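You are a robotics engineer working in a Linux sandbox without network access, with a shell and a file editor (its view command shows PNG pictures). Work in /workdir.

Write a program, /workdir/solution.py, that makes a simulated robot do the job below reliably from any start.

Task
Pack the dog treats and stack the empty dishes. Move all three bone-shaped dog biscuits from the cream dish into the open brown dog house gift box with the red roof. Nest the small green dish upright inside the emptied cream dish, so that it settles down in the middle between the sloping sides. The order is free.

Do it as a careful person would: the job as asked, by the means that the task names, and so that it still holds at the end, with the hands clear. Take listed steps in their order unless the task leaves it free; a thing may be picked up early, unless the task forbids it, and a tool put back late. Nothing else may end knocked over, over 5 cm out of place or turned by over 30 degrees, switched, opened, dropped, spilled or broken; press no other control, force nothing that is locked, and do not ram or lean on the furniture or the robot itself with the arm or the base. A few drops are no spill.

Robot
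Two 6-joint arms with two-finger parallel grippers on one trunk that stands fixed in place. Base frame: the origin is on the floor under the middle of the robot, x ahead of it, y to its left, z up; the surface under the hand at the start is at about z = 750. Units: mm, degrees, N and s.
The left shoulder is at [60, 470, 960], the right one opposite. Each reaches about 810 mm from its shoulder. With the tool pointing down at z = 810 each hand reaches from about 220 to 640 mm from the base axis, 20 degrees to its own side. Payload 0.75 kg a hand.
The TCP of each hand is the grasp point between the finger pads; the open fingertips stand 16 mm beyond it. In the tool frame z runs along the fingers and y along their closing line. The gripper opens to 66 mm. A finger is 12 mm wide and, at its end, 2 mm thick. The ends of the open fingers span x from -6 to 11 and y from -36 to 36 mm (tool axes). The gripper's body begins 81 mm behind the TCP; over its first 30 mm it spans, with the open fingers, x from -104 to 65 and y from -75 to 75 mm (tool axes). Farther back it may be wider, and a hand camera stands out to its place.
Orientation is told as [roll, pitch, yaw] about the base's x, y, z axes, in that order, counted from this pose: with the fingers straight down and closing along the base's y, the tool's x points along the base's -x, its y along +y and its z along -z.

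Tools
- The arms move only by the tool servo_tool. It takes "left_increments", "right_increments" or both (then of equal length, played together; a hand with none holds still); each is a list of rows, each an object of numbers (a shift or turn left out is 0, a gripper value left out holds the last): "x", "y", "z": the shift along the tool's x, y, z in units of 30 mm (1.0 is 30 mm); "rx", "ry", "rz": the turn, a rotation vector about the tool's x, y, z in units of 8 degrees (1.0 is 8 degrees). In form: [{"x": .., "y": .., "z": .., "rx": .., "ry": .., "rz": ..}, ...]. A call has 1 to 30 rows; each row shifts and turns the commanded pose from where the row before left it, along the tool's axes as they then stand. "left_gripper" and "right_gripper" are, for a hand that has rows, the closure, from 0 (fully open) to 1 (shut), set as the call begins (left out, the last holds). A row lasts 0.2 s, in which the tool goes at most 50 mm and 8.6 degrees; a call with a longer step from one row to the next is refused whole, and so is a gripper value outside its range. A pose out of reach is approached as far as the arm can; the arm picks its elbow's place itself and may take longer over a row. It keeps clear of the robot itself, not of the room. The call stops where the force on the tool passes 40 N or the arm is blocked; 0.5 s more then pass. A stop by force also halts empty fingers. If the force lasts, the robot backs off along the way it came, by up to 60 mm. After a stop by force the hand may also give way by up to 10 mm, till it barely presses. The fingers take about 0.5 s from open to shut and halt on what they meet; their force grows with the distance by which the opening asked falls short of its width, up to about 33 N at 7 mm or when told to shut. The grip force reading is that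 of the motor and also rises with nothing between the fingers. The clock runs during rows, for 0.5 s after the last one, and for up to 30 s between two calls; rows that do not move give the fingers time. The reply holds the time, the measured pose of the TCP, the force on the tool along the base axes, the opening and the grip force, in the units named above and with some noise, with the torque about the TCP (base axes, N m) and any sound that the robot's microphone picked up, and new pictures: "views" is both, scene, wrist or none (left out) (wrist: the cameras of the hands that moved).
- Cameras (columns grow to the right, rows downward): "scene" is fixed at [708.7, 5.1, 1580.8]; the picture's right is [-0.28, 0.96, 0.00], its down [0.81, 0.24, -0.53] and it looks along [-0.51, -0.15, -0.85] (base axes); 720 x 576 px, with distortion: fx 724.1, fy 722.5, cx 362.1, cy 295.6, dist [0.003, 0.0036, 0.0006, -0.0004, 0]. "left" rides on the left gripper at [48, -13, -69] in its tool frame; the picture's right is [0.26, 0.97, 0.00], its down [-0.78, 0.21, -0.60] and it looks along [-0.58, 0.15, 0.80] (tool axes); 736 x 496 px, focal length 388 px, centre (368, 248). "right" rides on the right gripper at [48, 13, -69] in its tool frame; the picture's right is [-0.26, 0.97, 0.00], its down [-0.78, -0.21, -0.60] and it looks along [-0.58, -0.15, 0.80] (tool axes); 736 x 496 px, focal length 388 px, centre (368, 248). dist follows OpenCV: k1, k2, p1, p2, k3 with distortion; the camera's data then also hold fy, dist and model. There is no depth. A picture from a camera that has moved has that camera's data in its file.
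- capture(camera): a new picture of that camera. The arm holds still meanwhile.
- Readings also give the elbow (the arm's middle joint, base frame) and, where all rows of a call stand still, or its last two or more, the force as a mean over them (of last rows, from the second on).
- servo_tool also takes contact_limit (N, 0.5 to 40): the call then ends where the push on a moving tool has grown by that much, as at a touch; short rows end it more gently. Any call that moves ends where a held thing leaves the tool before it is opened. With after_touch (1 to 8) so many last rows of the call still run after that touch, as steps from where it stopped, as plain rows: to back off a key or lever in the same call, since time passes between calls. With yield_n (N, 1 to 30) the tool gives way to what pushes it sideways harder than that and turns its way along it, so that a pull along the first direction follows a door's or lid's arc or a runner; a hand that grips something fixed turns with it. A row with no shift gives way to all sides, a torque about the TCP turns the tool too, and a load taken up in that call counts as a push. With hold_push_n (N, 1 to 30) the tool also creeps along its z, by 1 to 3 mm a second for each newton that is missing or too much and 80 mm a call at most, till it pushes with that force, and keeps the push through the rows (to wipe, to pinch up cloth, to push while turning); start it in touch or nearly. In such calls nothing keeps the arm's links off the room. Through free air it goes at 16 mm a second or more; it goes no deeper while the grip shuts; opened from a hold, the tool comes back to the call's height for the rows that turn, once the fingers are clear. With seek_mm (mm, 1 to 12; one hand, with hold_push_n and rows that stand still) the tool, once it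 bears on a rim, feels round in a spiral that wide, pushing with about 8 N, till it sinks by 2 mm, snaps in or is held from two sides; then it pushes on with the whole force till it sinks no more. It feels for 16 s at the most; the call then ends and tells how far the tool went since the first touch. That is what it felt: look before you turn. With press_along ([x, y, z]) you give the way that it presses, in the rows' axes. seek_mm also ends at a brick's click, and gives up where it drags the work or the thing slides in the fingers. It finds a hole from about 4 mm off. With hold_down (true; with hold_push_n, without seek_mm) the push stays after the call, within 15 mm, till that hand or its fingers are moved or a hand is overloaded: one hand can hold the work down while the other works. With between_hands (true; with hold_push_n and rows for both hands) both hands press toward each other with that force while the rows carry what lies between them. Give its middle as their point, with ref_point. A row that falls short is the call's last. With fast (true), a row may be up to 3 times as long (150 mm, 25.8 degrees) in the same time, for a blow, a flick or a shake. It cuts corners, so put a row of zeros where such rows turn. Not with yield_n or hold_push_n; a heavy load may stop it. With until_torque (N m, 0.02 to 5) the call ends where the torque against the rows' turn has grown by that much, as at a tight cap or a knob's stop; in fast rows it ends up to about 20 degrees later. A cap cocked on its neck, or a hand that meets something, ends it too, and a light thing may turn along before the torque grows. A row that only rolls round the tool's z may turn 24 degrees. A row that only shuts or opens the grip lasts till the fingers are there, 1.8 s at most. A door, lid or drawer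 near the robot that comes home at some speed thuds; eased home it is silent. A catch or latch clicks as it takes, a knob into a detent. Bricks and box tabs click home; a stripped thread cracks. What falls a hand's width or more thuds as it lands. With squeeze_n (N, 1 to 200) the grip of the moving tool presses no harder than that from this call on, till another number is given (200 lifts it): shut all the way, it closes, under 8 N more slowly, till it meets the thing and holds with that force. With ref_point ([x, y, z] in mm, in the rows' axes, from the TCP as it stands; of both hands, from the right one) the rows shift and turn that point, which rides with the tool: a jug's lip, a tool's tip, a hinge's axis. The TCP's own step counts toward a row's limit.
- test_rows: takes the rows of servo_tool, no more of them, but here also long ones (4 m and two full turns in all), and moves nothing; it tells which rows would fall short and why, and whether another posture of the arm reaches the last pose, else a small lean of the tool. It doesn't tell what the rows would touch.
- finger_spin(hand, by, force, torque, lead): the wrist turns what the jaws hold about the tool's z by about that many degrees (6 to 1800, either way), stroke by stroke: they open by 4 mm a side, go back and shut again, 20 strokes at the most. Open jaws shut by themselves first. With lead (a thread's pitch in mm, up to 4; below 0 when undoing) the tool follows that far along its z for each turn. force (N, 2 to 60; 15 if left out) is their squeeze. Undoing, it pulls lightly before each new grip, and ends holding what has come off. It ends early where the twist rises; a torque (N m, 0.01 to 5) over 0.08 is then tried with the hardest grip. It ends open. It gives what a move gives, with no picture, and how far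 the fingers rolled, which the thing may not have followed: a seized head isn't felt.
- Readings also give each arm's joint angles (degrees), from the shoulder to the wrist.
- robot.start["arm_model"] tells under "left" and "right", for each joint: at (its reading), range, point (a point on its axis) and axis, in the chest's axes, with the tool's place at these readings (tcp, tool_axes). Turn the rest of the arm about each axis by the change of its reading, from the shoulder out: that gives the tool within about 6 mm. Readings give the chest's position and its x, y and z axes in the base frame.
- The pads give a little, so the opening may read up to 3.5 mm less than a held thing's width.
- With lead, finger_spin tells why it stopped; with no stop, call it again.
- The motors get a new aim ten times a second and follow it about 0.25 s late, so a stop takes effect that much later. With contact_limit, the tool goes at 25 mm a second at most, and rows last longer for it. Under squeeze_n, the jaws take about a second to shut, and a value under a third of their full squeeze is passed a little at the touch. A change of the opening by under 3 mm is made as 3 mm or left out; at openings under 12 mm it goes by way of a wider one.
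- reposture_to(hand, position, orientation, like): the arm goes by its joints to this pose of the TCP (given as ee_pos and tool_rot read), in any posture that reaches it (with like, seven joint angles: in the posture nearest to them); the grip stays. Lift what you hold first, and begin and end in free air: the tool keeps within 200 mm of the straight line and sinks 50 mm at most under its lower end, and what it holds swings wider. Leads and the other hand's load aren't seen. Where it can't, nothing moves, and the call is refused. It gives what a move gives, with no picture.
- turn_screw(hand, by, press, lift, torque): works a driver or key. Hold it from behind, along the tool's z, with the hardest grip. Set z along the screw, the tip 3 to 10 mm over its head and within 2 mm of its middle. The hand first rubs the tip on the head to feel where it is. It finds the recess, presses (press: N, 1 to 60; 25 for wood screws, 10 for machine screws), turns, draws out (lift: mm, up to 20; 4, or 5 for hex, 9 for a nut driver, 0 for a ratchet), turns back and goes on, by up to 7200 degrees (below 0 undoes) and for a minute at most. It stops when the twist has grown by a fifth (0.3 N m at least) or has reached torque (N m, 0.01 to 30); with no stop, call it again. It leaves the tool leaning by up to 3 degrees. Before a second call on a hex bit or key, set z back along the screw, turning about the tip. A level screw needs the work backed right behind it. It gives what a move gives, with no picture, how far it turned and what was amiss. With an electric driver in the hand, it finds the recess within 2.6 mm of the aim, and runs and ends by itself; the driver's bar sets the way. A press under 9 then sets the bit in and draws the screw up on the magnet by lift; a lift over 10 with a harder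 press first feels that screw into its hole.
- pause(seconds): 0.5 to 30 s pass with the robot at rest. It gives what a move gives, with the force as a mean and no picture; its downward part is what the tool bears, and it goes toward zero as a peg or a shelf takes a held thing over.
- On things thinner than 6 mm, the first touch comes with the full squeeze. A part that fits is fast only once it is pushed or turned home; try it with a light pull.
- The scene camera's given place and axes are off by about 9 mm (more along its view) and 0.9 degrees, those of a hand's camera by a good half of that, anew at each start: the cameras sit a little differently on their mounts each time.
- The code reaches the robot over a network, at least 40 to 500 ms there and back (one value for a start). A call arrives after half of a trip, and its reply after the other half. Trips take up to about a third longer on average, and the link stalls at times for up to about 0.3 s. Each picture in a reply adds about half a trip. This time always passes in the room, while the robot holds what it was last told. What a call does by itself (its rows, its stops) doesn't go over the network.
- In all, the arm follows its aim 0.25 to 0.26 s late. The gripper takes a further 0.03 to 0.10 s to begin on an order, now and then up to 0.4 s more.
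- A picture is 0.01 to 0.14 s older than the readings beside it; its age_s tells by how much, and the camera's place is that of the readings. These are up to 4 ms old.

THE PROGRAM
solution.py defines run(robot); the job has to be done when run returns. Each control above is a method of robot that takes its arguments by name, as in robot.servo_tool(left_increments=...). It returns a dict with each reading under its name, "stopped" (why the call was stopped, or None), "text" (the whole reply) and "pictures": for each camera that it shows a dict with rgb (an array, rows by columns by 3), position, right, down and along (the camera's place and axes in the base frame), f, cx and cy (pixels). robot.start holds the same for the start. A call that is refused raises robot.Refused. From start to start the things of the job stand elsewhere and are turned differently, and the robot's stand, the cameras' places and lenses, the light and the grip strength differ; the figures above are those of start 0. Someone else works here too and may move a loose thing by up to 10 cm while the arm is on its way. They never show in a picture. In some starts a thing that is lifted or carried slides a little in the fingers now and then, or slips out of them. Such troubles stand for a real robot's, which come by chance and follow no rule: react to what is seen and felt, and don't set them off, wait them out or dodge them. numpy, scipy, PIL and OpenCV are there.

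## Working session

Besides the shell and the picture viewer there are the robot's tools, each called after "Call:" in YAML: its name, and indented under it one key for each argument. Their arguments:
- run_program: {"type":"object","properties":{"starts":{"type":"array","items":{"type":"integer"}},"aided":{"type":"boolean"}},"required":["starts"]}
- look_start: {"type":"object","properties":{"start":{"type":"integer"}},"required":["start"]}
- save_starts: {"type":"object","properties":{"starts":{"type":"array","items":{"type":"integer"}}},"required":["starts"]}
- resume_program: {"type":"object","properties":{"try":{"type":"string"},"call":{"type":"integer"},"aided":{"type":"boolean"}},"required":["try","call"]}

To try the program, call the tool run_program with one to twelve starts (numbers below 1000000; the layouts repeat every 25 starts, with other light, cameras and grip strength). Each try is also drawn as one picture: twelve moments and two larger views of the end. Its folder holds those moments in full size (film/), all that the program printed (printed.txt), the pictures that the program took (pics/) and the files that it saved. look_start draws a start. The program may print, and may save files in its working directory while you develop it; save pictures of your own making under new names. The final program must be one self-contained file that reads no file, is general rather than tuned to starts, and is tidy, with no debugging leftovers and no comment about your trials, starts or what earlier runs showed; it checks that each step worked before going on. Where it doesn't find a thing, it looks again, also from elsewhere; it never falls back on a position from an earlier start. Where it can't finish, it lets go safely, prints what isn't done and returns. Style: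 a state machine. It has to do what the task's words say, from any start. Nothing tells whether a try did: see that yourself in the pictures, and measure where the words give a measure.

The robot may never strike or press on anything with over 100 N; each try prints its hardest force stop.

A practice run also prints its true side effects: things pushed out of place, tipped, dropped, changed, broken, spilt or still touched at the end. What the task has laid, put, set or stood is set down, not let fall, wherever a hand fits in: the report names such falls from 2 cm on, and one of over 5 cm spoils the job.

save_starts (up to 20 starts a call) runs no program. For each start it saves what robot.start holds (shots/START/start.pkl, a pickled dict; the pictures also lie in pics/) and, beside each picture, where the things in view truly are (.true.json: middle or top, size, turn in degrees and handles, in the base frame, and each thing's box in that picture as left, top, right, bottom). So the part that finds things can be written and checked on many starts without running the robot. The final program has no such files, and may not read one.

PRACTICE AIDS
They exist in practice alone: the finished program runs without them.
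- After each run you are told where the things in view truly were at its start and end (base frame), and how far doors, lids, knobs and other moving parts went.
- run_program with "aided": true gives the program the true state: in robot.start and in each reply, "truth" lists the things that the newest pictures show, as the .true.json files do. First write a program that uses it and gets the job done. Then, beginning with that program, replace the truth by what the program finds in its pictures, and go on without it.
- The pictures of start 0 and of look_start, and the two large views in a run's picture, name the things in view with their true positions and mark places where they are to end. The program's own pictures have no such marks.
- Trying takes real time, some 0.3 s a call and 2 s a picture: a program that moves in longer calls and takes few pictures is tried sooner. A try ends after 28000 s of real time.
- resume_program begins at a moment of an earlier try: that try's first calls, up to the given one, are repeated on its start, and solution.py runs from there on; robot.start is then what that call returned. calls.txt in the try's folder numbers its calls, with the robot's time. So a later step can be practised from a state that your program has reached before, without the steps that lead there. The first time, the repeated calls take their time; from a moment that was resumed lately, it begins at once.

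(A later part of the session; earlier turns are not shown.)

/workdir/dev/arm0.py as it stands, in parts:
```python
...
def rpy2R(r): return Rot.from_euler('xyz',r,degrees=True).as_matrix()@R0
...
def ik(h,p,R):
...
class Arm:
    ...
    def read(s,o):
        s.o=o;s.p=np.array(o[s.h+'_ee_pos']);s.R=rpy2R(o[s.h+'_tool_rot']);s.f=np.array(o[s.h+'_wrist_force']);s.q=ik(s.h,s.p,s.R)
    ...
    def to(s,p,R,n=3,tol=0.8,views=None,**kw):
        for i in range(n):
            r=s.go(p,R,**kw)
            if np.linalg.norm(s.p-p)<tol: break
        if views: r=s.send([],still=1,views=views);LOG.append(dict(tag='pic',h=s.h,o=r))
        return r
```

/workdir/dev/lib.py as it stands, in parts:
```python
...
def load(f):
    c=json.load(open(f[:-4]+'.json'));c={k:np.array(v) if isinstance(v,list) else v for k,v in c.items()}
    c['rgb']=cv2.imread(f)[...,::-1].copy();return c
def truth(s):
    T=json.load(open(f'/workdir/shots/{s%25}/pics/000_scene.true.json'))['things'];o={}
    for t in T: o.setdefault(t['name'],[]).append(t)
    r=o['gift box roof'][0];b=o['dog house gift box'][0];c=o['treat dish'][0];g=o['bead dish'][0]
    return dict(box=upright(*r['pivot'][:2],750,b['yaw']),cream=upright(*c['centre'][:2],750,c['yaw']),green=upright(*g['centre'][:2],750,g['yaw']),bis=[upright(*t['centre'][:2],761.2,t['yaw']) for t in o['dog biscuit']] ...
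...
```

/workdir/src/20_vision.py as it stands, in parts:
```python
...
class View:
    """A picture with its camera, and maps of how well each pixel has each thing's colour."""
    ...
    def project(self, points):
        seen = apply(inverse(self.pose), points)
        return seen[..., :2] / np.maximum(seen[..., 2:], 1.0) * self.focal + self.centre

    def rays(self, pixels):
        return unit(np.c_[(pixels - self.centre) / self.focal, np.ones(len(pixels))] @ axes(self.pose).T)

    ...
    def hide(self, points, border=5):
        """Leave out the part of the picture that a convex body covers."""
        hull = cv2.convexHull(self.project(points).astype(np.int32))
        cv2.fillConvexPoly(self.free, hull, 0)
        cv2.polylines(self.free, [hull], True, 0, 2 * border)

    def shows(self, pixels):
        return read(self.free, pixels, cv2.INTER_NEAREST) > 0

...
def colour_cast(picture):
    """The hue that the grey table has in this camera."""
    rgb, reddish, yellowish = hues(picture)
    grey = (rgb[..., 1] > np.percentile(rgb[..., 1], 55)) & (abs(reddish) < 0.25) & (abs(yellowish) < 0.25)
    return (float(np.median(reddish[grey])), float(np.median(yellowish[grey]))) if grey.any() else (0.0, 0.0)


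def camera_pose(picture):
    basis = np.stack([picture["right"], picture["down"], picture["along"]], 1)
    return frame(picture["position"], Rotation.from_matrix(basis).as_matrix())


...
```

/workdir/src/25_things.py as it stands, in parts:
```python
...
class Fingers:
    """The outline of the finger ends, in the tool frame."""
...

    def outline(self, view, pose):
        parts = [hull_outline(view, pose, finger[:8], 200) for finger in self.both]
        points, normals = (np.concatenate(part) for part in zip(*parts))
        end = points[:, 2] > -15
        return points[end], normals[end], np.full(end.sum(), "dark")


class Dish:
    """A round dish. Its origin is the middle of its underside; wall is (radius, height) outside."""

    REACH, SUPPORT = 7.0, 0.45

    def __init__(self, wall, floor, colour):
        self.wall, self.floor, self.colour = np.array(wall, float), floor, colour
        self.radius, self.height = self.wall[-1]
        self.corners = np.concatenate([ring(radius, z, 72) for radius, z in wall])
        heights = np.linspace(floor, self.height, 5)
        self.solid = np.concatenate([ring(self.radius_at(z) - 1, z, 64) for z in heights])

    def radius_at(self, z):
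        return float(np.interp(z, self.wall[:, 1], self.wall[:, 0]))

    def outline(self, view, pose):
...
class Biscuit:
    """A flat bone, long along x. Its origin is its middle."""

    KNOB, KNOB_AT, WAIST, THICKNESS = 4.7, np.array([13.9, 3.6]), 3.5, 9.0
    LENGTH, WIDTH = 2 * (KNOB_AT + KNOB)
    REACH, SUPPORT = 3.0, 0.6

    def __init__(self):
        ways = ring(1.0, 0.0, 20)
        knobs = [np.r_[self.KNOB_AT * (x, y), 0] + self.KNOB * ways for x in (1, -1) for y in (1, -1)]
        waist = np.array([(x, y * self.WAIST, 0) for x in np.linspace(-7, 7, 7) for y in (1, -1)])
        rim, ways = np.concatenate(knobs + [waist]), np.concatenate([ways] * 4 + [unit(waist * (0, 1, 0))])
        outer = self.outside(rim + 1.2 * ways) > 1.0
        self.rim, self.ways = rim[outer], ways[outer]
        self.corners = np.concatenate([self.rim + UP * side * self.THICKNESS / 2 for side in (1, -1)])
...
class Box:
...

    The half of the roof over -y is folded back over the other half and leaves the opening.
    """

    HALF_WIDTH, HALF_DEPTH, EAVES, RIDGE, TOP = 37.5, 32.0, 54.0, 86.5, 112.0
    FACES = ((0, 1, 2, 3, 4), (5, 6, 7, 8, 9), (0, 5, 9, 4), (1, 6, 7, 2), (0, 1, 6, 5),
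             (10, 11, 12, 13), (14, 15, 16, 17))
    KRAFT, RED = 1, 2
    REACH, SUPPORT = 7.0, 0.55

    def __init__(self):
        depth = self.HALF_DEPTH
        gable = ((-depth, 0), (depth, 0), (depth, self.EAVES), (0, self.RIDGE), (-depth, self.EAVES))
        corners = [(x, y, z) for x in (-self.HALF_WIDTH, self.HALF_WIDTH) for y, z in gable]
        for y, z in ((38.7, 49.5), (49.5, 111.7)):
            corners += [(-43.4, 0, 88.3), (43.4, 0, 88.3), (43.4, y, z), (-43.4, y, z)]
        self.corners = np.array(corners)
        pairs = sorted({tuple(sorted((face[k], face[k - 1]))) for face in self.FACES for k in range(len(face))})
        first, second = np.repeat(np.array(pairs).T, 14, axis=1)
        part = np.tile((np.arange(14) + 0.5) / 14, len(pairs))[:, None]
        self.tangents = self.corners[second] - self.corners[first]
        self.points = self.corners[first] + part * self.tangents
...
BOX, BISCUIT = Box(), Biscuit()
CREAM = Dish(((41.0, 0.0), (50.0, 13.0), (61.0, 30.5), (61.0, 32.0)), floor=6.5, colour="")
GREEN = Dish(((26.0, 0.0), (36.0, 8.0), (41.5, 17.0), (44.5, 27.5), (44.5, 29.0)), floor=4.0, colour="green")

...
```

```bash
cd /workdir && cat > dev/cal_j.py <<'E'
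import sys,pickle,glob; sys.path.insert(0,'dev')
exec(open('dev/arm0.py').read())
np.set_printoptions(precision=2)
D=[]
for f in sorted(glob.glob('runs/00[456]*/log.pkl')):
    L=pickle.load(open(f,'rb'));prev={}
    for l in L:
        if 'cp' not in l: continue
        h=l['h'];o=l['o'];q=ik(h,np.array(o[h+'_ee_pos']),rpy2R(o[h+'_tool_rot']));c=ik(h,l['cp'],l['cR'])
        if h in prev and not o['stopped'] and c is not None and np.abs(c-q).max()<4: D.append((f[5:17],q,q-prev[h],c-q,o[h+'_ee_pos']))
        prev[h]=q
    print(f,len(D))
Q=np.array([d[1] for d in D]);dQ=np.array([d[2] for d in D]);O=np.array([d[3] for d in D]);P=np.array([d[4] for d in D])
el=60*np.cos(np.radians(Q[:,1]))+300*np.sin(np.radians(Q[:,1]));fo=300*np.cos(np.radians(Q[:,1]+Q[:,2]-90));tip=np.hypot(P[:,0]-60,P[:,1]+470)-el-fo
for j in range(6):
    for s in(-1,1):
        m=dQ[:,j]*s>0.7
        if m.sum()<5: continue
        A=np.c_[np.ones(m.sum()),el[m]/100,fo[m]/100,tip[m]/100];x=np.linalg.lstsq(A,O[m,j],rcond=None)[0]
        print(j,s,m.sum(),'mean',O[m,j].mean().round(2),'sd',O[m,j].std().round(2),'fit',x,(O[m,j]-A@x).std().round(2))
for d,e,f,t in zip(D,el,fo,tip):
    if abs(d[2][1])>.7: print(d[0],round(e+f),round(t),'dq',d[2][1:3],'off',d[3][1:3])
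E
python3 dev/cal_j.py | head -90
```

```text
runs/004_start0/log.pkl 13
runs/005_start0/log.pkl 43
0 1 5 mean 0.04 sd 0.06 fit [ 0.13  0.1  -0.1  -0.02] 0.03
1 -1 5 mean -2.08 sd 0.3 fit [-1.94 -0.57  0.4  -0.76] 0.09
1 1 7 mean 0.41 sd 0.2 fit [-2.41  0.07  0.93 -0.07] 0.14
2 -1 5 mean -0.35 sd 0.45 fit [ 36.6   -0.85 -11.79  -1.01] 0.09
2 1 9 mean 0.37 sd 0.31 fit [ 6.76 -0.3  -1.95 -0.47] 0.24
4 -1 12 mean -0.2 sd 0.31 fit [ 1.42 -1.01  0.36 -0.7 ] 0.2
4 1 5 mean 0.37 sd 0.07 fit [-1.45  0.09  0.56 -0.22] 0.03
5 -1 5 mean -0.33 sd 0.04 fit [-3.81  0.03  1.15  0.09] 0.01
5 1 8 mean 0.21 sd 0.21 fit [22.64 -0.08 -7.46 -0.75] 0.2
004_start0/l 464 182 dq [ 29.3  -46.33] off [0.24 0.23]
004_start0/l 442 -3 dq [-9.84 29.17] off [-1.5  0.4]
004_start0/l 529 1 dq [ 20.76 -18.6 ] off [ 0.51 -0.6 ]
004_start0/l 538 3 dq [2.97 1.33] off [0.51 0.41]
004_start0/l 564 1 dq [  8.48 -19.33] off [ 0.76 -1.06]
004_start0/l 557 -6 dq [-1.87  7.55] off [-2.06  0.16]
005_start0/l 535 0 dq [4.03 1.84] off [0.19 0.86]
005_start0/l 533 0 dq [1.1  0.71] off [0.44 0.56]
005_start0/l 533 1 dq [-2.58 -0.52] off [-2.31 -0.1 ]
005_start0/l 533 0 dq [-6.85 -6.5 ] off [-2.27 -0.33]
005_start0/l 545 37 dq [ 6.15 -3.64] off [0.19 0.02]
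005_start0/l 508 38 dq [-11.07   9.06] off [-2.26  0.62]
```

```bash
cd /workdir && cat > src/10_base.py <<'E'
"""Pack three dog biscuits into the dog house box and nest the green dish in the cream dish.

Things are found by fitting their outlines to the pictures. The hands close in on them under
their own cameras, and a state machine checks each step before it goes on.
Units: mm, degrees, N. A pose is a 4 x 4 matrix; most helpers also take a stack of poses.
"""
from collections import namedtuple

import cv2
import numpy as np
from scipy.spatial.transform import Rotation

TABLE_Z = 750.0
UP = np.array([0.0, 0.0, 1.0])


class Setback(Exception):
    """A step did not work out."""


# ---------------------------------------------------------------------------- geometry

def turn(x=0.0, y=0.0, z=0.0):
    """The rotation matrix of a rotation vector."""
    vector = np.stack(np.broadcast_arrays(x, y, z), -1).astype(float)
    return Rotation.from_rotvec(vector, degrees=True).as_matrix()


def turn_between(first, second):
    """The rotation vector that takes one pose's axes to another's, in the first's axes."""
    return Rotation.from_matrix(transposed(axes(first)) @ axes(second)).as_rotvec(degrees=True)


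def transposed(rotation):
    return np.swapaxes(rotation, -1, -2)


def frame(position=(0, 0, 0), rotation=np.eye(3)):
    pose = np.zeros(np.broadcast_shapes(np.shape(position)[:-1], rotation.shape[:-2]) + (4, 4))
    pose[..., :3, :3], pose[..., :3, 3], pose[..., 3, 3] = rotation, position, 1.0
    return pose


def place(pose):
    return pose[..., :3, 3]


def axes(pose):
    return pose[..., :3, :3]


def inverse(pose):
    back = transposed(axes(pose))
    return frame(-(back @ place(pose)[..., None])[..., 0], back)


def apply(pose, points):
    return np.asarray(points, float) @ transposed(axes(pose)) + (place(pose)[:, None] if pose.ndim > 2 else place(pose))


def shifted(pose, shift):
    return frame(place(pose) + shift, axes(pose))


def backed(tool, distance):
    """A tool pose drawn back along the fingers."""
    return shifted(tool, -distance * tool[..., :3, 2])


def upright(x, y, z=TABLE_Z, yaw=0.0):
    return frame((x, y, z), turn(z=yaw))


def bearing(vector):
    return np.degrees(np.arctan2(vector[..., 1], vector[..., 0]))


def yaw_of(pose):
    return bearing(pose[..., :3, 0])


def tilt_of(pose):
    return np.degrees(np.arccos(np.clip(pose[..., 2, 2], -1, 1)))


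def length(vectors):
    return np.linalg.norm(vectors, axis=-1)


def apart(first, second):
    """The level distance between two poses."""
    return length(first[..., :2, 3] - second[..., :2, 3])


def unit(vectors):
    return vectors / np.maximum(length(vectors), 1e-9)[..., None]


def ramp(value, low, high):
    return np.clip((value - low) / (high - low), 0.0, 1.0)


def excess(value, limit):
    return np.maximum(value - limit, 0.0)


def ring(radius, z, count=48):
    angle = np.linspace(0, 2 * np.pi, count, endpoint=False)
    return np.stack([radius * np.cos(angle), radius * np.sin(angle), np.full(count, float(z))], 1)


def line_between(first, second, count=12):
    """Poses along the straight way from one pose to another, both included."""
    part = np.linspace(0, 1, count)[:, None]
    return frame(place(first) + part * (place(second) - place(first)),
                 axes(first) @ turn(*(part * turn_between(first, second)).T))
E
cat > src/30_arm.py <<'E'


# ---------------------------------------------------------------------------- the arms

DOWN = np.diag([-1.0, 1.0, -1.0])
FULLY_OPEN = 66.0
Load = namedtuple("Load", "shape pose")


class Linkage:
    """The kinematics of one arm. Joints: waist, shoulder, elbow, forearm roll, wrist pitch, spin."""

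    UPPER_ARM, FOREARM, HAND = np.array([60.0, 0.0, 300.0]), 300.0, 199.7
    FLANGE = np.array([[0.0, 0.0, 1.0], [0.0, 1.0, 0.0], [-1.0, 0.0, 0.0]])

    def __init__(self, shoulder):
        self.shoulder = np.array(shoulder, float)

    def pose(self, joints):
        waist, shoulder, elbow, roll, pitch, spin = joints.T
        upper = turn(z=waist) @ turn(y=shoulder)
        fore = upper @ turn(y=elbow - 90)
        tool = fore @ turn(x=roll) @ turn(y=pitch) @ turn(x=spin) @ self.FLANGE
        return frame(self.shoulder + upper @ self.UPPER_ARM + fore[..., 0] * self.FOREARM + tool[..., 2] * self.HAND, tool)

    def wrist(self, pose):
        """The way from the shoulder to the wrist."""
        return place(backed(pose, self.HAND)) - self.shoulder

    def joints(self, pose):
        def angle_between(first, second, opposite):
            return np.degrees(np.arccos(np.clip((first ** 2 + second ** 2 - opposite ** 2) / (2 * first * second), -1, 1)))

        wrist, upper, crank = self.wrist(pose), length(self.UPPER_ARM), bearing(self.UPPER_ARM[::-2])
        waist, stretch = bearing(wrist), length(wrist)
        shoulder = np.degrees(np.arccos(wrist[..., 2] / stretch)) - angle_between(upper, stretch, self.FOREARM) - crank
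        elbow = 180 + crank - angle_between(upper, self.FOREARM, stretch)
        rest = transposed(turn(z=waist) @ turn(y=shoulder + elbow - 90)) @ axes(pose) @ self.FLANGE.T
        roll = np.arctan2(rest[..., 1, 0], -rest[..., 2, 0])
        pitch = np.arccos(np.clip(rest[..., 0, 0], -1, 1))
        spin = np.arctan2(rest[..., 0, 1], rest[..., 0, 2])
        return np.stack([waist, shoulder, elbow, *np.degrees([roll, pitch, spin])], -1)


class Arm:
    """One arm with its camera. Poses are corrected for what the camera has shown of the readings' error."""

    # By how much the command must lead each joint when the joint turns down, and when it turns up.
    LEAD = np.array([[-0.17, -2.0, -0.4, -0.3, -0.35, -0.3], [0.17, 0.45, 0.55, 0.3, 0.2, 0.3]])
    STRETCH = 585.0

    def __init__(self, robot, hand):
        self.robot, self.hand = robot, hand
        self.side = 1.0 if hand == "right" else -1.0
        self.linkage = Linkage((60.0, -470.0 * self.side, 960.0))
        self.home = upright(340.0, -450.0 * self.side, 1060.0) @ frame(rotation=DOWN)
        self.skew, self.rise, self.skew_doubt = np.eye(3), 0.0, 3.0
        self.lead = self.LEAD.copy()
        self.load = None
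        self.note(robot.start)
        self.aim = self.reading
        self.cast = colour_cast(self.reply["pictures"][hand])
        self.mount = self.find_mount(self.reply["pictures"][hand])

    def note(self, reply):
        self.reply = reply
        rotation = Rotation.from_euler("xyz", reply[f"{self.hand}_tool_rot"], degrees=True).as_matrix()
        self.reading = frame(reply[f"{self.hand}_ee_pos"], rotation @ DOWN)
        self.opening = float(reply[f"{self.hand}_opening"])

    def find_mount(self, picture):
        """Where the camera really sits on the hand, from how it sees the fingers."""
        given = inverse(self.reading) @ camera_pose(picture)
        seen = fit(View(picture, given, self.cast), Fingers(self.opening), frame(), (4, 4, 4, 0.3, 0.3, 0.3), 10.0)
        return inverse(seen.pose) @ given if seen.support > 0.4 else given

    # -- readings and true poses

    def skew_at(self, pose):
        waist = turn(z=bearing(self.linkage.wrist(pose)))
        return waist @ self.skew @ transposed(waist)

    def true(self, reading):
        return frame(place(reading) + self.rise * UP, self.skew_at(reading) @ axes(reading))

    def as_read(self, pose):
        return frame(place(pose) - self.rise * UP, transposed(self.skew_at(pose)) @ axes(pose))

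    @property
    def pose(self):
        return self.true(self.reading)

    def level_by(self, seen):
        """Correct the hand's pose so that a thing seen from it stands on the table; gives the thing's pose."""
        before = self.pose
        levelling, waist = turn(z=yaw_of(seen)) @ axes(seen).T, turn(z=bearing(self.linkage.wrist(self.reading)))
        self.skew = waist.T @ levelling @ waist @ self.skew
        self.rise += TABLE_Z - place(self.pose @ inverse(before) @ seen)[2]
        return self.pose @ inverse(before) @ seen

    def strain(self, poses):
        """How awkward poses are for the arm: 0 is easy, and above 30 they are to be avoided."""
        readings = self.as_read(poses)
        stretch, joints = length(self.linkage.wrist(readings)), self.linkage.joints(readings)
        _, shoulder, elbow, roll, pitch, spin = joints.T
        return (0.3 * excess(stretch, self.STRETCH - 20) + 3 * excess(stretch, self.STRETCH)
                + 0.2 * excess(30, pitch) + 6 * excess(17, pitch) + 4 * excess(pitch, 115)
                + 0.1 * excess(abs(roll), 60) + 4 * excess(abs(roll), 120) + 6 * excess(abs(spin), 160)
                + 4 * excess(elbow, 160) + 4 * excess(shoulder, 65))

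    def within_reach(self, pose):
        """The pose, drawn level toward the shoulder as far as the arm's length asks."""
        wrist = self.linkage.wrist(self.as_read(pose))
        room = np.sqrt(self.STRETCH ** 2 - wrist[2] ** 2)
        return shifted(pose, -excess(length(wrist[:2]), room) * unit(wrist * (1, 1, 0)))

    # -- moving

    def joint_way(self, first, second, count=30):
        ends = self.linkage.joints(self.as_read(np.array([first, second])))
        return self.true(self.linkage.pose(np.linspace(*ends, count)))

    def move_to(self, pose, speed=60.0, **options):
        self.follow(line_between(self.pose, pose), speed, **options)

    def follow(self, way, speed, **options):
        """Go along a way of poses, with the command leading each joint by its friction."""
        readings = self.as_read(way)
        effort = np.maximum(length(np.diff(place(readings), axis=0)) / (0.2 * speed),
                            length(turn_between(readings[:-1], readings[1:])) / min(0.06 * speed, 7.0))
        effort = np.r_[0, np.cumsum(effort + 1e-6)]
        part = np.linspace(0, 1, int(1.2 * effort[-1]) + 2)[1:]
        part = (part - 0.08 * np.sin(2 * np.pi * part)) * effort[-1]
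        joints = np.stack([np.interp(part, effort, each) for each in self.linkage.joints(readings).T], 1)
        held = self.linkage.joints(self.reading)
        lead, sense, commands = self.linkage.joints(self.aim) - held, np.zeros(6), []
        for row in joints:
            turning = abs(row - held) > 0.08
            sense[turning], held[turning] = np.sign(row - held)[turning], row[turning]
            lead[turning] = np.where(sense > 0, self.lead[1], self.lead[0])[turning]
            commands.append(held + lead)
        self.send(self.linkage.pose(np.array(commands)), **options)
        shortfall = np.clip(held - self.linkage.joints(self.reading), -0.6, 0.6)
        self.lead += 0.5 * shortfall * (np.array([[-1], [1]]) == sense)

    def send(self, aims=(), rests=0, opening=None, look=None, **options):
        rows, ends = [], []
        for aim in aims:
            last = ends[-1] if ends else self.aim
            count = 2 + int(max(length(place(aim) - place(last)) / 48, length(turn_between(last, aim)) / 8.3))
            steps = line_between(last, aim, count)
            for before, after in zip(steps, steps[1:]):
                shift, spin = place(inverse(before) @ after) / 30, turn_between(before, after) / 8
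                rows.append(dict(zip(("x", "y", "z", "rx", "ry", "rz"), map(float, (*shift, *spin)))))
                ends.append(after)
        rests = max(rests, 1 if look else 0)
        rows, ends = rows + [{}] * rests, ends + [ends[-1] if ends else self.aim] * rests
        if opening is not None:
            options[f"{self.hand}_gripper"] = float(np.clip(1 - opening / FULLY_OPEN, 0, 1))
        for first in range(0, len(rows), 30):
            last = min(first + 30, len(rows))
            views = look if look and last == len(rows) else "none"
            self.note(self.robot.servo_tool(**{f"{self.hand}_increments": rows[first:last]}, views=views, **options))
            self.aim = ends[last - 1]
            if self.reply["stopped"] or "out of reach" in self.reply["text"]:
                self.aim = self.reading
                raise Setback(f"the {self.hand} arm stopped: {self.reply['stopped'] or 'out of reach'}")

    def view(self):
        """The newest picture of the hand's camera, without the fingers and what they hold."""
        view = View(self.reply["pictures"][self.hand], self.pose @ self.mount, self.cast)
        for finger in Fingers(self.opening + (2.0 if self.load else 0.0)).both:
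            view.hide(apply(self.pose, finger))
        return view
E
python3 - <<'E'
import sys;sys.path.insert(0,'/workdir')
from dev.lib import *
X=pickle.load(open('/workdir/dev/mounts.pkl','rb'))
def mount_nominal(h):
    s=1 if h=='right' else -1
    R=np.array([[-0.256*s,0.967,0],[-0.777,-0.206*s,-0.595],[-0.576,-0.1525*s,0.803]]).T
    u,_,v=np.linalg.svd(R);return frame((48.0,12.6*s,-69.3),u@v)
class R: pass
for s in range(40):
    R.start=pickle.load(open(f'/workdir/shots/{s}/start.pkl','rb'));out=str(s)
    for h in('right','left'):
        a=Arm(R,h);p=R.start['pictures'][h];g=inverse(a.reading)@camera_pose(p)
        seen=fit(View(p,g,a.cast),Fingers(a.opening),frame(),(4,4,4,.3,.3,.3),10.)
        out+=f' | {seen.support:.2f} {place(a.mount)-place(g)}'
        if (s,h) in X: x=X[(s,h)];out+=str(place(a.mount)-place(mount_nominal(h)@frame(x[:3],turn(*x[3:]))))
        assert np.abs(a.linkage.pose(a.linkage.joints(a.reading))-a.reading).max()<1e-6
    print(out,np.array(a.cast)*100)
print(a.linkage.joints(a.reading),R.start['left_joint angles'])
E
```

```text
0 | 0.92 [-3.9  1.4  5.5][ 0.2 -0.3 -0.1] | 0.90 [-3.9 -1.3 -1.8][-0.  -0.5  0. ] [3.7 1.1]
1 | 0.96 [ 3.6 -1.  -5.5][-0.1 -0.4 -0.2] | 0.98 [ 6.2  5.3 -7.1][-0.   0.5 -0.1] [2.7 4.1]
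2 | 0.97 [-7.3 -4.4 11.1][ 0.2 -0.3  0.2] | 0.96 [ 1.6 -1.1  9.5][-0.2 -0.   0. ] [-0.8 -3.6]
3 | 1.00 [ 0.2 -1.  -4.6][-0.  -0.1  0.1] | 0.97 [ 3.2  3.6 -6.9][0.1 0.9 0. ] [-0.2 -1.2]
4 | 1.00 [ 4.7  1.  -1.8][0.1 0.1 0.3] | 1.00 [ 4.9  0.2 -7.5][0.3 0.1 0.3] [ 0.5 -1.1]
5 | 1.00 [ 5.9  6.2 -8. ][ 0.1 -0.1 -0.2] | 1.00 [ 3.7 -0.2 -7.3][ 0.1  0.  -0.2] [-5.7 -1.4]
6 | 1.00 [-0.4 -1.6  1.9][-0.2 -0.5 -0.1] | 0.98 [ 6.2  2.  -0.4][0.  0.4 0.1] [-3.5 -2. ]
7 | 0.87 [ 2.7 -1.1  0.2][ 0.2 -0.7 -0.2] | 0.87 [ 1.  -1.9 -0.2][ 0.1 -0.2  0. ] [11.1  5.1]
8 | 0.97 [-7.2 -1.2  5.7][ 0.1  0.2 -0. ] | 0.94 [-1.4 -3.6 -5.1][ 0.2  0.4 -0.3] [0.4 3.2]
9 | 0.99 [ 6.7 -5.  -1. ][ 0.2 -0.6 -0. ] | 1.00 [-1.8  0.2  0.9][-0.   0.3 -0.1] [2.  5.3]
10 | 1.00 [-6.2 -8.9  6.3][ 0.3 -0.  -0. ] | 0.96 [-5.8 -1.2  5. ][ 0.2 -0.1 -0.1] [3.2 2.9]
11 | 0.92 [-9.4 -2.   7.2][-0.  -0.1 -0.2] | 0.93 [-2.  -0.9 -1.3][ 0.  -0.1 -0.2] [-2.7 -2.8]
12 | 0.98 [ 6.8 -0.8 -5.4][-0.1 -0.1  0.1] | 0.81 [-0.2  2.7  8.2][0.  0.3 0.1] [1.3 1.1]
13 | 1.00 [-0.1 -2.3  1. ][-0.  0. -0.] | 0.88 [ 4.2 -0.6 -7. ][ 0.4 -0.2  0.2] [-4.  -1.6]
14 | 0.99 [1.2 2.3 5. ][-0.3 -0.2 -0.1] | 1.00 [-2.1  2.7 -1.4][-0.3  0.1 -0. ] [2.5 1. ]
15 | 0.97 [-0.6  2.1  0.4][-0.1 -0.5 -0.1] | 0.92 [ 2.1 -4.1 -4.4][-0.1 -0.1  0.1] [-3.9 -6.2]
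16 | 0.99 [-2.8 -0.9  3.5][ 0.  0. -0.] | 1.00 [ 4.2  3.5 -0. ][ 0.  -0.3  0. ] [ 0.9 -1.3]
17 | 0.95 [ 1.  -0.  -3.7][ 0.  -0.1 -0.1] | 0.89 [ 3.2 -0.4 -1.6][-0.1 -0.1 -0.1] [ 0.2 -1.1]
18 | 1.00 [ 3.   6.3 -3.5][-0.2  0.5  0.3] | 0.99 [ 4.1 -1.6 -5.7][-0.1 -0.1  0.2] [3.1 3.4]
19 | 0.94 [-5.   0.4  8.6][ 0.  -0.1 -0.1] | 1.00 [ 2.4 -3.6 -2.1][-0.1 -0.1 -0.1] [-2.8 -2.7]
20 | 1.00 [-0.5  2.6 -4.6][-0.1  0.  -0.1] | 0.92 [-7.3 -0.9 -1.9][-0.1 -0.3 -0.1] [ 0.7 -0.2]
21 | 0.99 [ 1.6  1.1 -6.9][ 0.3 -0.1  0.1] | 0.92 [-4.7 -1.   4.3][-0.   0.3 -0.2] [ 0.6 -4.9]
22 | 1.00 [-1.1  2.9 -3.5][-0.  -0.1 -0.1] | 0.99 [  5.1  -1.8 -13.1][ 0.2  0.6 -0.1] [6.6 4.5]
23 | 0.98 [-5.  -6.1  2.6][-0.   0.  -0.1] | 0.99 [ 7.2 -2.5 -6.9][ 0.1 -0.2  0.1] [-0.3 -0.4]
24 | 0.96 [11.1  4.9 -9.2] | 0.91 [ 3.5 -0.6  7.4] [-2.2 -7.1]
25 | 0.91 [-0.6  6.9  7.6] | 0.88 [ 2.2  3.3 -1.2] [ 0.1 -1.7]
26 | 1.00 [ 1.   3.3 -3.1] | 1.00 [-0.1 -3.7 -1. ] [3.4 6.5]
27 | 0.96 [-4.7  1.4  3. ] | 1.00 [-3.3  0.3 -0. ] [ 0.  -0.1]
28 | 1.00 [ 5.8  1.7 -4.8] | 1.00 [-3.1  4.9 -5.7] [0.6 0.9]
29 | 1.00 [ 4.1 -0.3 -4.2] | 1.00 [  1.7  -3.3 -10.5] [-1.9  0.7]
30 | 1.00 [-8.5 -1.7  7. ] | 0.92 [-1.2 -1.6  2.9] [-0.5 -1.4]
31 | 0.95 [2.4 2.5 3.4] | 1.00 [-6.9  2.9  3.2] [6.3 2.6]
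32 | 0.94 [ 1.2 -2.1  3.3] | 1.00 [-0.6  1.9 -5.1] [4.8 0.5]
33 | 0.99 [ 0.6  2.3 -5.4] | 0.90 [ 5.5 -4.1 -6.6] [-2.  -0.3]
34 | 0.99 [ 1.4  1.4 -2.5] | 1.00 [ 5.9 -1.5 -5.5] [7.9 1.9]
35 | 1.00 [ 2.1 -0.5  3.9] | 1.00 [ 1.1 -0.7 -2.5] [2.8 5.3]
36 | 0.82 [ 4.4  0.5 -1.4] | 0.85 [2.2 3.7 4.5] [3.5 2.6]
37 | 0.98 [-0.3 -1.7 -4.3] | 0.79 [-1.8 -2.9 -2.8] [2.4 3.6]
38 | 1.00 [ 1.3  7.  -1. ] | 0.98 [-6.2 -4.   6. ] [1.5 0.9]
39 | 1.00 [ 1.7  2.9 -1. ] | 0.88 [ 5.9 -2.3 -4.4] [5.4 2.8]
[-53.5  24.3  63.1   0.1  93.4 -53.5] [53.5, 24.4, 0.0, 63.0, 0.0, 93.4, 53.4]
```

```bash
cd /workdir && cat > src/40_plan.py <<'E'


# ---------------------------------------------------------------------------- planning

# The hand in the tool frame. Fingers: z, x from, x to, y from, y to (y counted from the pad).
FINGER = np.array([(-73, -27, 29, 6, 27), (-50, -27, 29, 6, 27), (-36, -22, 21, 4.8, 23),
                   (-24, -15, 17, 3.7, 19), (16, -2, 10, 0, 2)], float)
# Rail, body and camera: x from, x to, half width in y, z from, z to.
BLOCKS = ((-32, 32, 75, -112, -72), (-104, 65, 75, -200, -81), (34, 66, 32, -81, -55))
PAD_X, TIP_Z = 4.0, 16.0
# The front edge of the robot's own stand.
STAND = np.array([(x, y, 835.0) for x in (110, 155) for y in range(-600, 601, 30)])
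# Above this cost a plan is not carried out.
TOO_COSTLY = 150.0

Plan = namedtuple("Plan", "cost pose opening")


def gap_to_block(*beyond):
    """The distance to a block, from how far a point lies beyond its faces along each axis."""
    beyond = np.broadcast_arrays(*beyond)
    return np.sqrt(sum(np.square(np.maximum(each, 0)) for each in beyond)) + np.minimum(np.max(beyond, axis=0), 0)


def gap_to_hand(tools, opening, points, body_margin=0.0):
    """For each tool pose, the distance from the hand to the nearest of the points."""
    x, y, z = np.moveaxis(apply(inverse(tools), points), -1, 0)
    y, pad = abs(y), np.reshape(opening, (-1, 1)) / 2
    left, right, inner, outer = (np.interp(z, FINGER[:, 0], each) for each in FINGER.T[1:])
    gap = gap_to_block(0.95 * np.maximum(left - x, x - right), np.maximum(pad + inner - y, 0.92 * (y - pad - outer)),
                       np.maximum(z - TIP_Z, FINGER[0, 0] - z))
    for left, right, half, back, front in BLOCKS:
        body = gap_to_block(np.maximum(left - x, x - right), y - half, np.maximum(back - z, z - front))
        gap = np.minimum(gap, body - body_margin)
    return gap.min(axis=-1)


def gap_to_load(tools, load, points):
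    if load is None:
        return np.full(len(tools), np.inf)
    return load.shape.gap_to(apply(inverse(tools @ load.pose), points)).min(axis=-1)


def lowest(tools, load=None, fingers=True):
    """The height over the table of the lowest point of the hand and of what it holds."""
    corners = [np.array([(x, side * half, z) for *xs, half, _, z in BLOCKS for x in xs for side in (1, -1)])]
    corners += Fingers(FULLY_OPEN).both if fingers else []
    corners += [apply(load.pose, load.shape.solid[::5])] if load else []
    return apply(tools, np.concatenate(corners))[..., 2].min(axis=-1) - TABLE_Z


def nearby(points, pose, radius):
    return np.concatenate([points[apart(frame(points), pose) < radius], STAND[:1]])


def search(cost, starts, widths, rounds, size=64):
    """The cheapest parameters found by drawing ever more narrowly around each start."""
    random, best = np.random.default_rng(0), (np.inf, None)
    for middle in np.array(starts, float):
        spread = np.array(widths, float)
        for _ in range(rounds):
            tries = np.vstack([middle, middle + spread * random.standard_normal((size, len(middle)))])
            costs = cost(tries)
            best = min(best, (costs.min(), tries[costs.argmin()]), key=lambda entry: entry[0])
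            elite = tries[np.argsort(costs)[:size // 7]]
            middle, spread = elite.mean(axis=0), 0.6 * elite.std(axis=0) + 0.4 * spread
    return best


def plan_pick(arm, biscuit, obstacles):
    """A grip on a biscuit, by its ends or else by its waist, with the fingertips just off what it lies on."""
    obstacles = np.concatenate([nearby(obstacles, biscuit, 260), apply(biscuit, BISCUIT.solid)])
    spine = axes(biscuit)[:, 0]
    plans = []
    for closing, width, dislike in ((spine, BISCUIT.LENGTH, 0), (unit(np.cross(UP, spine)), BISCUIT.WIDTH - 6, 25)):
        down = unit(closing * closing[2] - UP)
        for way in (closing, -closing):
            square = frame(place(biscuit), np.stack([np.cross(way, down), way, down], 1))

            def poses(tries):
                lean, x, y, _ = tries.T
                depth = (2.7 - 5 * abs(np.sin(np.radians(lean)))) / np.cos(np.radians(np.clip(lean, -60, 60)))
                return square @ frame(rotation=turn(y=lean)) @ frame(np.stack([x - PAD_X, y, depth - TIP_Z], 1))

            def cost(tries):
                tools, (lean, x, y, slack) = poses(tries), tries.T
                gap = np.minimum(*(gap_to_hand(backed(tools, back), width + slack, obstacles, 14) for back in (0, 12)))
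                return (dislike + arm.strain(tools) + arm.strain(backed(tools, 50)) + 0.02 * lean ** 2
                        + 2 * x ** 2 + 0.5 * y ** 2 + 2 * excess(6, gap) ** 2 + 30 * excess(1, gap)
                        + 5 * excess(abs(y) + 2, slack / 2) + excess(slack, 16) + 5 * excess(30, lowest(tools, fingers=False)))

            if not plans or min(plan.cost for plan in plans) > dislike:
                least, found = search(cost, [(0, 0, 0, 11)], (18, 1, 1, 2), 6, 42)
                plans.append(Plan(least, poses(found[None])[0], width + found[3]))
    return min(plans, key=lambda plan: plan.cost)


def plan_release(arm, box, held, width, obstacles):
    """The lowest pose in the box's opening from which a held biscuit drops clear of the walls."""
    load, opening = Load(BISCUIT, held), width + 7
    obstacles, rims = nearby(obstacles, box, 260)[::2], apply(box, BOX.solid[BOX.solid[:, 2] > 30])
    grip = inverse(frame(place(held))) [None]
    spin = -bearing(DOWN @ axes(held)[:, 0])
    way = apply(inverse(box), arm.linkage.shoulder)
    lean = np.degrees(np.arcsin(np.clip((length(way[:2]) - arm.STRETCH + 20) / 200, 0, 0.85)))
    lean = lean * unit(np.cross(UP, way))[:2]

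    def poses(tries):
        rotation = turn(tries[:, 3], tries[:, 4]) @ turn(z=tries[:, 5]) @ DOWN
        return box @ frame(tries[:, :3], rotation) @ grip

    def cost(tries):
        tools = poses(tries)
        gap = np.min([np.minimum(gap_to_hand(backed(tools, back), opening, rims, 8),
                                 gap_to_load(backed(tools, back), load, rims) - 0.5) for back in (0, 14, 30)], axis=0)
        x, y, z = np.moveaxis(apply(inverse(box) @ tools @ held, BISCUIT.solid), -1, 0)
        under_roof = np.maximum(-y, 0.7 * (BOX.RIDGE - y - z))
        inside = np.minimum(np.minimum(BOX.HALF_WIDTH - abs(x), y + BOX.HALF_DEPTH), under_roof).min(axis=-1)
        return (0.5 * tries[:, 2] + 0.1 * length(tries[:, 3:5]) + arm.strain(tools) + arm.strain(backed(tools, 60))
                + 14 * excess(5.5, gap) + 8 * excess(7, inside) + 5 * excess(14, z.min(axis=-1))
                + 3 * excess(15, gap_to_hand(tools, opening, obstacles)) + 3 * excess(40, lowest(tools, fingers=False)))

    least, found = search(cost, [(0, -15, 85, *lean, spin + flip) for flip in (0, 180)], (5, 5, 18, 12, 12, 8), 16)
    return Plan(least, poses(found[None])[0], opening)


def pinch(flip):
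    """The tool pose, in the green dish's frame, with one finger on each side of its wall."""
    rim = frame((GREEN.radius - 1.5, 0, GREEN.height), turn(y=GREEN.WALL_LEAN) @ turn(z=90 + flip) @ DOWN)
    return rim @ frame((-PAD_X, 0, -3.0))


def plan_around(arm, dish, grip, opening, obstacles):
    """The easiest side from which to hold a round dish with a given grip."""
    tools = dish @ frame(rotation=turn(z=np.arange(0, 360, 6.0))) @ grip
    obstacles = nearby(obstacles, dish, 320)
    gap = np.min([gap_to_hand(backed(tools, back), opening, obstacles, 30) for back in (0, 25, 50)], axis=0)
    joints = arm.linkage.joints(arm.as_read(tools))
    costs = (arm.strain(tools) + arm.strain(backed(tools, 70)) + 1.5 * excess(5, gap) + 6 * excess(-15, gap)
             + 0.03 * abs(joints[:, 5]) + 0.1 * abs(joints[:, 3]))
    return Plan(costs.min(), tools[costs.argmin()], opening)


def plan_look(arm, points, like, height, obstacles):
    """A pose, at least height over the table, from which the hand's camera has the points in free view."""
    middle = points.mean(axis=0)
    if arm.load and arm.load.shape is GREEN:
        rotations = turn(z=np.arange(-90, 91, 15.0)) @ axes(like)
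    else:
        lean, spin = np.reshape(np.meshgrid(np.arange(0, 56, 5.0), np.arange(0, 360, 20.0)), (2, -1))
        rotations = turn(z=bearing(middle - arm.linkage.shoulder)) @ turn(y=-lean) @ turn(z=spin) @ DOWN
        rotations = np.concatenate([rotations, axes(like)[None]])
    view = arm.view()
    pixels = np.array([(u, v) for u in (130, 210, 290, 370, 450, 530, 610) for v in (95, 130, 170)], float)
    sights = view.rays(pixels) @ axes(arm.pose)
    offsets = np.concatenate([place(arm.mount) + distance * sights for distance in (210, 260, 330)])
    tools = (frame(middle, rotations)[:, None] @ frame(-offsets)).reshape(-1, 4, 4)
    costs = (arm.strain(tools) + 0.25 * length(turn_between(like, tools)) + 3 * excess(height, lowest(tools, arm.load))
             + 0.15 * length(place(tools) - middle))
    tools, costs = (each[np.argsort(costs)[:1200]] for each in (tools, costs))
    eyes = place(tools @ arm.mount)
    slant = np.degrees(np.arccos(unit(eyes - middle)[:, 2]))
    shown = view.shows(view.project(apply(arm.pose @ inverse(tools), points).reshape(-1, 3)).reshape(len(tools), -1, 2))
    costs += 150 * (1 - shown.mean(axis=1)) + 0.6 * excess(slant, 25) + 3 * excess(STAND[:, 0].max() + 40, eyes[:, 0])
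    costs += 3 * excess(30, np.minimum(gap_to_hand(tools, FULLY_OPEN, obstacles[::4]),
                                       gap_to_load(tools, arm.load, obstacles[::4])))
    return arm.within_reach(tools[costs.argmin()])


def plan_way(arm, goal, height, obstacles):
    """A way up, across and down that keeps height over the table and stays clear of the obstacles."""
    for extra in range(0, 160, 20):
        first, second = (arm.within_reach(shifted(pose, excess(height + extra, lowest(pose, arm.load)) * UP))
                         for pose in (arm.pose, goal))
        over = arm.joint_way(first, second)
        gap = np.minimum(gap_to_hand(over, FULLY_OPEN, obstacles), gap_to_load(over, arm.load, obstacles))
        if lowest(over, arm.load).min() > height - 8 and gap.min() > 15:
            break
    return np.concatenate([line_between(arm.pose, first), over, line_between(second, goal)])
E
sed -i 's/inverse(frame(place(held))) \[None\]/frame(-place(held))/' src/40_plan.py
python3 - <<'E'
p='/workdir/src/25_things.py';s=open(p).read()
s=s.replace('''    REACH, SUPPORT = 7.0, 0.45

    def __init__(self, wall, floor, colour):
        self.wall, self.floor, self.colour = np.array(wall, float), floor, colour
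''','''    REACH, SUPPORT = 7.0, 0.5
    WALL_LEAN = 17.0

    def __init__(self, name, wall, floor, colour):
        self.name, self.wall, self.floor, self.colour = name, np.array(wall, float), floor, colour
''')
s=s.replace('''        heights = np.linspace(floor, self.height, 5)
        self.solid = np.concatenate([ring(self.radius_at(z) - 1, z, 64) for z in heights])

    def radius_at(self, z):
        return float(np.interp(z, self.wall[:, 1], self.wall[:, 0]))
''','''        heights = floor + (self.height - floor) * np.array([0.08, 0.25, 0.6, 1.0])
        self.solid = np.concatenate([ring(self.radius_at(z) - 4, z, 56) for z in heights]
                                    + [ring(self.radius, self.height, 56), ring(*wall[0], 28)])

    def radius_at(self, z):
        return np.interp(z, self.wall[:, 1], self.wall[:, 0])

    def gap_to(self, points):
        z = points[..., 2]
        return gap_to_block(length(points[..., :2]) - self.radius_at(z), np.maximum(-z, z - self.height))
''')
s=s.replace('''    def outline(self, view, pose):
        eye = apply(inverse(pose), place(view.pose))
''','''    def gap_to(self, points):
        return gap_to_block(*np.moveaxis(abs(points) - np.array([self.LENGTH, self.WIDTH, self.THICKNESS]) / 2, -1, 0))

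    def outline(self, view, pose):
        eye = apply(inverse(pose), place(view.pose))
''')
s=s.replace('Dish(((41.0','Dish("cream dish", ((41.0').replace('Dish(((26.0','Dish("green dish", ((26.0')
s=s.replace("    REACH, SUPPORT = 7.0, 0.55\n","    REACH, SUPPORT = 7.0, 0.6\n    name = \"box\"\n")
s=s.replace("    REACH, SUPPORT = 3.0, 0.6\n","    REACH, SUPPORT = 3.0, 0.68\n")
open(p,'w').write(s)
p='/workdir/src/30_arm.py';s=open(p).read()
s=s.replace('''        self.cast = colour_cast(self.reply["pictures"][hand])
        self.mount = self.find_mount(self.reply["pictures"][hand])
''','''        self.cast = colour_cast(self.picture)
        self.mount = self.find_mount(self.picture)
''')
s=s.replace('''        self.opening = float(reply[f"{self.hand}_opening"])
''','''        self.opening = float(reply[f"{self.hand}_opening"])
        self.picture = reply["pictures"].get(self.hand) or self.picture
''').replace("        self.load = None\n","        self.load = self.picture = None\n")
s=s.replace('View(self.reply["pictures"][self.hand], self.pose','View(self.picture, self.pose')
s=s.replace('''    def view(self):
        """The newest picture of the hand's camera, without the fingers and what they hold."""''','''    def view(self, with_load=False):
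        """The newest picture of the hand's camera, without the fingers and, as a rule, what they hold."""''')
s=s.replace('''            view.hide(apply(self.pose, finger))
''','''            view.hide(apply(self.pose, finger))
        if self.load and not with_load:
            view.hide(apply(self.pose @ self.load.pose, self.load.shape.corners), border=8)
''')
open(p,'w').write(s)
E
cat > dev/t_plan.py <<'E'
from dev.lib import *
class R: pass
R.start=pickle.load(open('/workdir/shots/0/start.pkl','rb'))
arms=[Arm(R,h) for h in('right','left')]
for s in map(int,sys.argv[1:]) if len(sys.argv)>1 else range(25):
    T=truth(s);t0=time.time()
    P=dict(box=apply(T['box'],BOX.solid),cream=apply(T['cream'],CREAM.solid),green=apply(T['green'],GREEN.solid),stand=STAND)
    obs=lambda *no:np.concatenate([v for k,v in P.items() if k not in no])
    out=f'{s:2d}'
    for a in arms:
        b=T['bis'][2];p=plan_pick(a,b,np.concatenate([obs()]+[apply(x,BISCUIT.solid) for x in T['bis'][:2]]))
        held=inverse(p.pose)@b
        r=plan_release(a,T['box'],held,37 if p.opening>35 else 7,obs('box'))
        loc=inverse(T['box'])@r.pose;j=a.linkage.joints(r.pose)
        out+=f' | pick {p.cost:4.0f} lean {180-tilt_of(p.pose):2.0f} op {p.opening:.0f} rel {r.cost:4.0f} at {place(loc@held).round()} lean {180-tilt_of(loc):2.0f} g {gap_to_hand(r.pose[None],r.opening,P["box"])[0]:.1f} st {length(a.linkage.wrist(r.pose)):.0f} q4 {j[4]:.0f}'
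    a=arms[0]
    out+=' | '+' '.join(f'{plan_around(a,T["green"],pinch(f),28,obs("green")).cost:.0f}+{plan_around(a,shifted(T["cream"],6.5*UP),pinch(f),13,obs("green")).cost:.0f}' for f in(0,180))
    print(out,f'{time.time()-t0:.1f}s',flush=True)
E
python3 -m dev.t_plan
```

```text
 0 | pick   13 lean 21 op 46 rel   30 at [  3. -15.  56.] lean 20 g 5.6 st 545 q4 58 | pick   13 lean 21 op 46 rel   50 at [ -9. -16.  92.] lean 40 g 5.6 st 564 q4 39 | 3+11 3+13 0.7s
 1 | pick   13 lean 21 op 46 rel   43 at [  7. -16.  83.] lean 13 g 5.9 st 564 q4 65 | pick   29 lean 30 op 51 rel   59 at [  7. -17.  88.] lean 57 g 5.5 st 584 q4 24 | 2+11 5+10 0.9s
 2 | pick   14 lean 21 op 46 rel   41 at [ -5. -16.  75.] lean 30 g 5.5 st 564 q4 54 | pick   17 lean 24 op 49 rel   30 at [ -0. -15.  54.] lean 32 g 5.7 st 565 q4 40 | 3+11 3+10 0.7s
 3 | pick   13 lean 21 op 46 rel   33 at [  4. -15.  60.] lean 36 g 5.5 st 565 q4 38 | pick   13 lean 21 op 46 rel   54 at [ -8. -16. 100.] lean 37 g 6.2 st 564 q4 38 | 3+10 3+10 0.8s
 4 | pick   14 lean 21 op 48 rel   63 at [ 11. -16. 102.] lean 46 g 5.6 st 583 q4 34 | pick   14 lean 21 op 46 rel   39 at [ -6. -16.  72.] lean 30 g 6.2 st 564 q4 47 | 3+10 3+10 0.7s
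 5 | pick   13 lean 20 op 46 rel   55 at [-11. -16. 101.] lean 42 g 5.6 st 563 q4 32 | pick   13 lean 20 op 46 rel   44 at [  8. -16.  84.] lean 16 g 5.8 st 564 q4 61 | 3+10 3+10 0.7s
 6 | pick   14 lean 21 op 46 rel   59 at [-11. -16. 103.] lean 50 g 5.7 st 571 q4 30 | pick   17 lean 24 op 49 rel  242 at [ 13. -13. 144.] lean 73 g 10.3 st 614 q4 24 | 3+10 3+10 0.6s
 7 | pick   14 lean 21 op 46 rel   30 at [ -0. -15.  55.] lean 23 g 5.7 st 560 q4 56 | pick   13 lean 21 op 46 rel   35 at [  7. -15.  64.] lean 33 g 5.5 st 565 q4 43 | 3+10 3+10 0.8s
 8 | pick   14 lean 21 op 46 rel   44 at [ -4. -16.  82.] lean 32 g 6.1 st 565 q4 48 | pick   13 lean 21 op 46 rel   31 at [  2. -14.  55.] lean 37 g 6.1 st 565 q4 34 | 3+10 3+10 0.7s
 9 | pick   13 lean 21 op 46 rel   81 at [-12. -16. 119.] lean 67 g 18.6 st 584 q4 18 | pick   14 lean 21 op 46 rel   54 at [ -9. -16. 100.] lean 37 g 6.2 st 563 q4 38 | 3+10 3+13 0.6s
10 | pick   14 lean 21 op 48 rel   46 at [  6. -16.  77.] lean 53 g 5.5 st 570 q4 31 | pick   14 lean 21 op 47 rel   46 at [ -2. -16.  87.] lean 22 g 6.0 st 564 q4 55 | 3+10 3+10 0.7s
11 | pick   13 lean 21 op 46 rel   35 at [ -7. -16.  66.] lean 19 g 6.1 st 563 q4 67 | pick   14 lean 21 op 46 rel   30 at [ -0. -16.  55.] lean 23 g 5.6 st 521 q4 40 | 3+11 3+13 0.7s
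12 | pick   13 lean 21 op 46 rel   31 at [  4. -15.  58.] lean 21 g 5.5 st 495 q4 44 | pick   13 lean 21 op 46 rel   38 at [  7. -16.  73.] lean 20 g 6.1 st 562 q4 56 | 3+10 3+13 0.8s
13 | pick   13 lean 21 op 46 rel   42 at [ -5. -16.  77.] lean 39 g 6.1 st 564 q4 35 | pick   13 lean 21 op 46 rel   31 at [  4. -14.  55.] lean 34 g 5.9 st 565 q4 41 | 3+10 3+10 0.7s
14 | pick   14 lean 21 op 46 rel   37 at [ 10. -16.  68.] lean 33 g 5.9 st 561 q4 43 | pick   17 lean 24 op 49 rel   57 at [-11. -14. 102.] lean 53 g 7.7 st 565 q4 30 | 3+10 3+10 0.7s
15 | pick   14 lean 21 op 48 rel  310 at [-17. -11. 132.] lean 72 g 6.4 st 627 q4 24 | pick   14 lean 21 op 46 rel   49 at [  0. -16.  91.] lean 33 g 5.6 st 564 q4 49 | 2+10 2+10 0.7s
16 | pick   14 lean 21 op 46 rel   55 at [  5. -16.  97.] lean 41 g 5.6 st 565 q4 33 | pick   13 lean 21 op 46 rel   30 at [ -0. -16.  56.] lean 21 g 5.7 st 517 q4 43 | 3+10 3+10 0.7s
17 | pick   13 lean 20 op 46 rel   46 at [  9. -16.  79.] lean 35 g 5.9 st 560 q4 38 | pick   13 lean 20 op 46 rel   45 at [  0. -16.  86.] lean 23 g 5.7 st 565 q4 53 | 3+10 3+10 0.7s
18 | pick   14 lean 22 op 47 rel   37 at [  9. -15.  68.] lean 29 g 5.6 st 563 q4 50 | pick   14 lean 22 op 47 rel   47 at [ -1. -16.  87.] lean 28 g 5.6 st 565 q4 47 | 2+11 2+10 0.8s
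19 | pick   13 lean 20 op 46 rel   49 at [  9. -16.  92.] lean 25 g 5.9 st 565 q4 52 | pick   13 lean 20 op 46 rel   30 at [  0. -15.  55.] lean 21 g 5.5 st 547 q4 53 | 3+11 3+10 0.7s
20 | pick   14 lean 21 op 48 rel   30 at [  3. -15.  56.] lean 22 g 5.6 st 520 q4 46 | pick   14 lean 21 op 48 rel   56 at [ -9. -16. 103.] lean 43 g 5.8 st 564 q4 34 | 3+10 3+10 0.7s
21 | pick   13 lean 21 op 46 rel   32 at [  0. -14.  55.] lean 39 g 6.5 st 565 q4 32 | pick   14 lean 21 op 46 rel   33 at [  6. -15.  64.] lean 15 g 5.7 st 564 q4 65 | 3+10 3+13 0.7s
22 | pick   14 lean 21 op 48 rel   67 at [-16. -16. 104.] lean 57 g 5.5 st 585 q4 23 | pick   14 lean 21 op 46 rel   47 at [ -4. -16.  89.] lean 24 g 5.7 st 564 q4 53 | 3+10 3+10 0.7s
23 | pick   13 lean 20 op 46 rel   59 at [  9. -14.  99.] lean 47 g 5.6 st 577 q4 30 | pick   13 lean 20 op 46 rel   31 at [ -2. -15.  60.] lean 10 g 5.6 st 556 q4 69 | 3+10 3+10 0.7s
24 | pick   14 lean 21 op 46 rel   45 at [ 11. -16.  79.] lean 28 g 5.6 st 564 q4 48 | pick   13 lean 21 op 46 rel   57 at [  9. -15.  98.] lean 47 g 5.6 st 572 q4 29 | 3+10 3+13 0.7s
```

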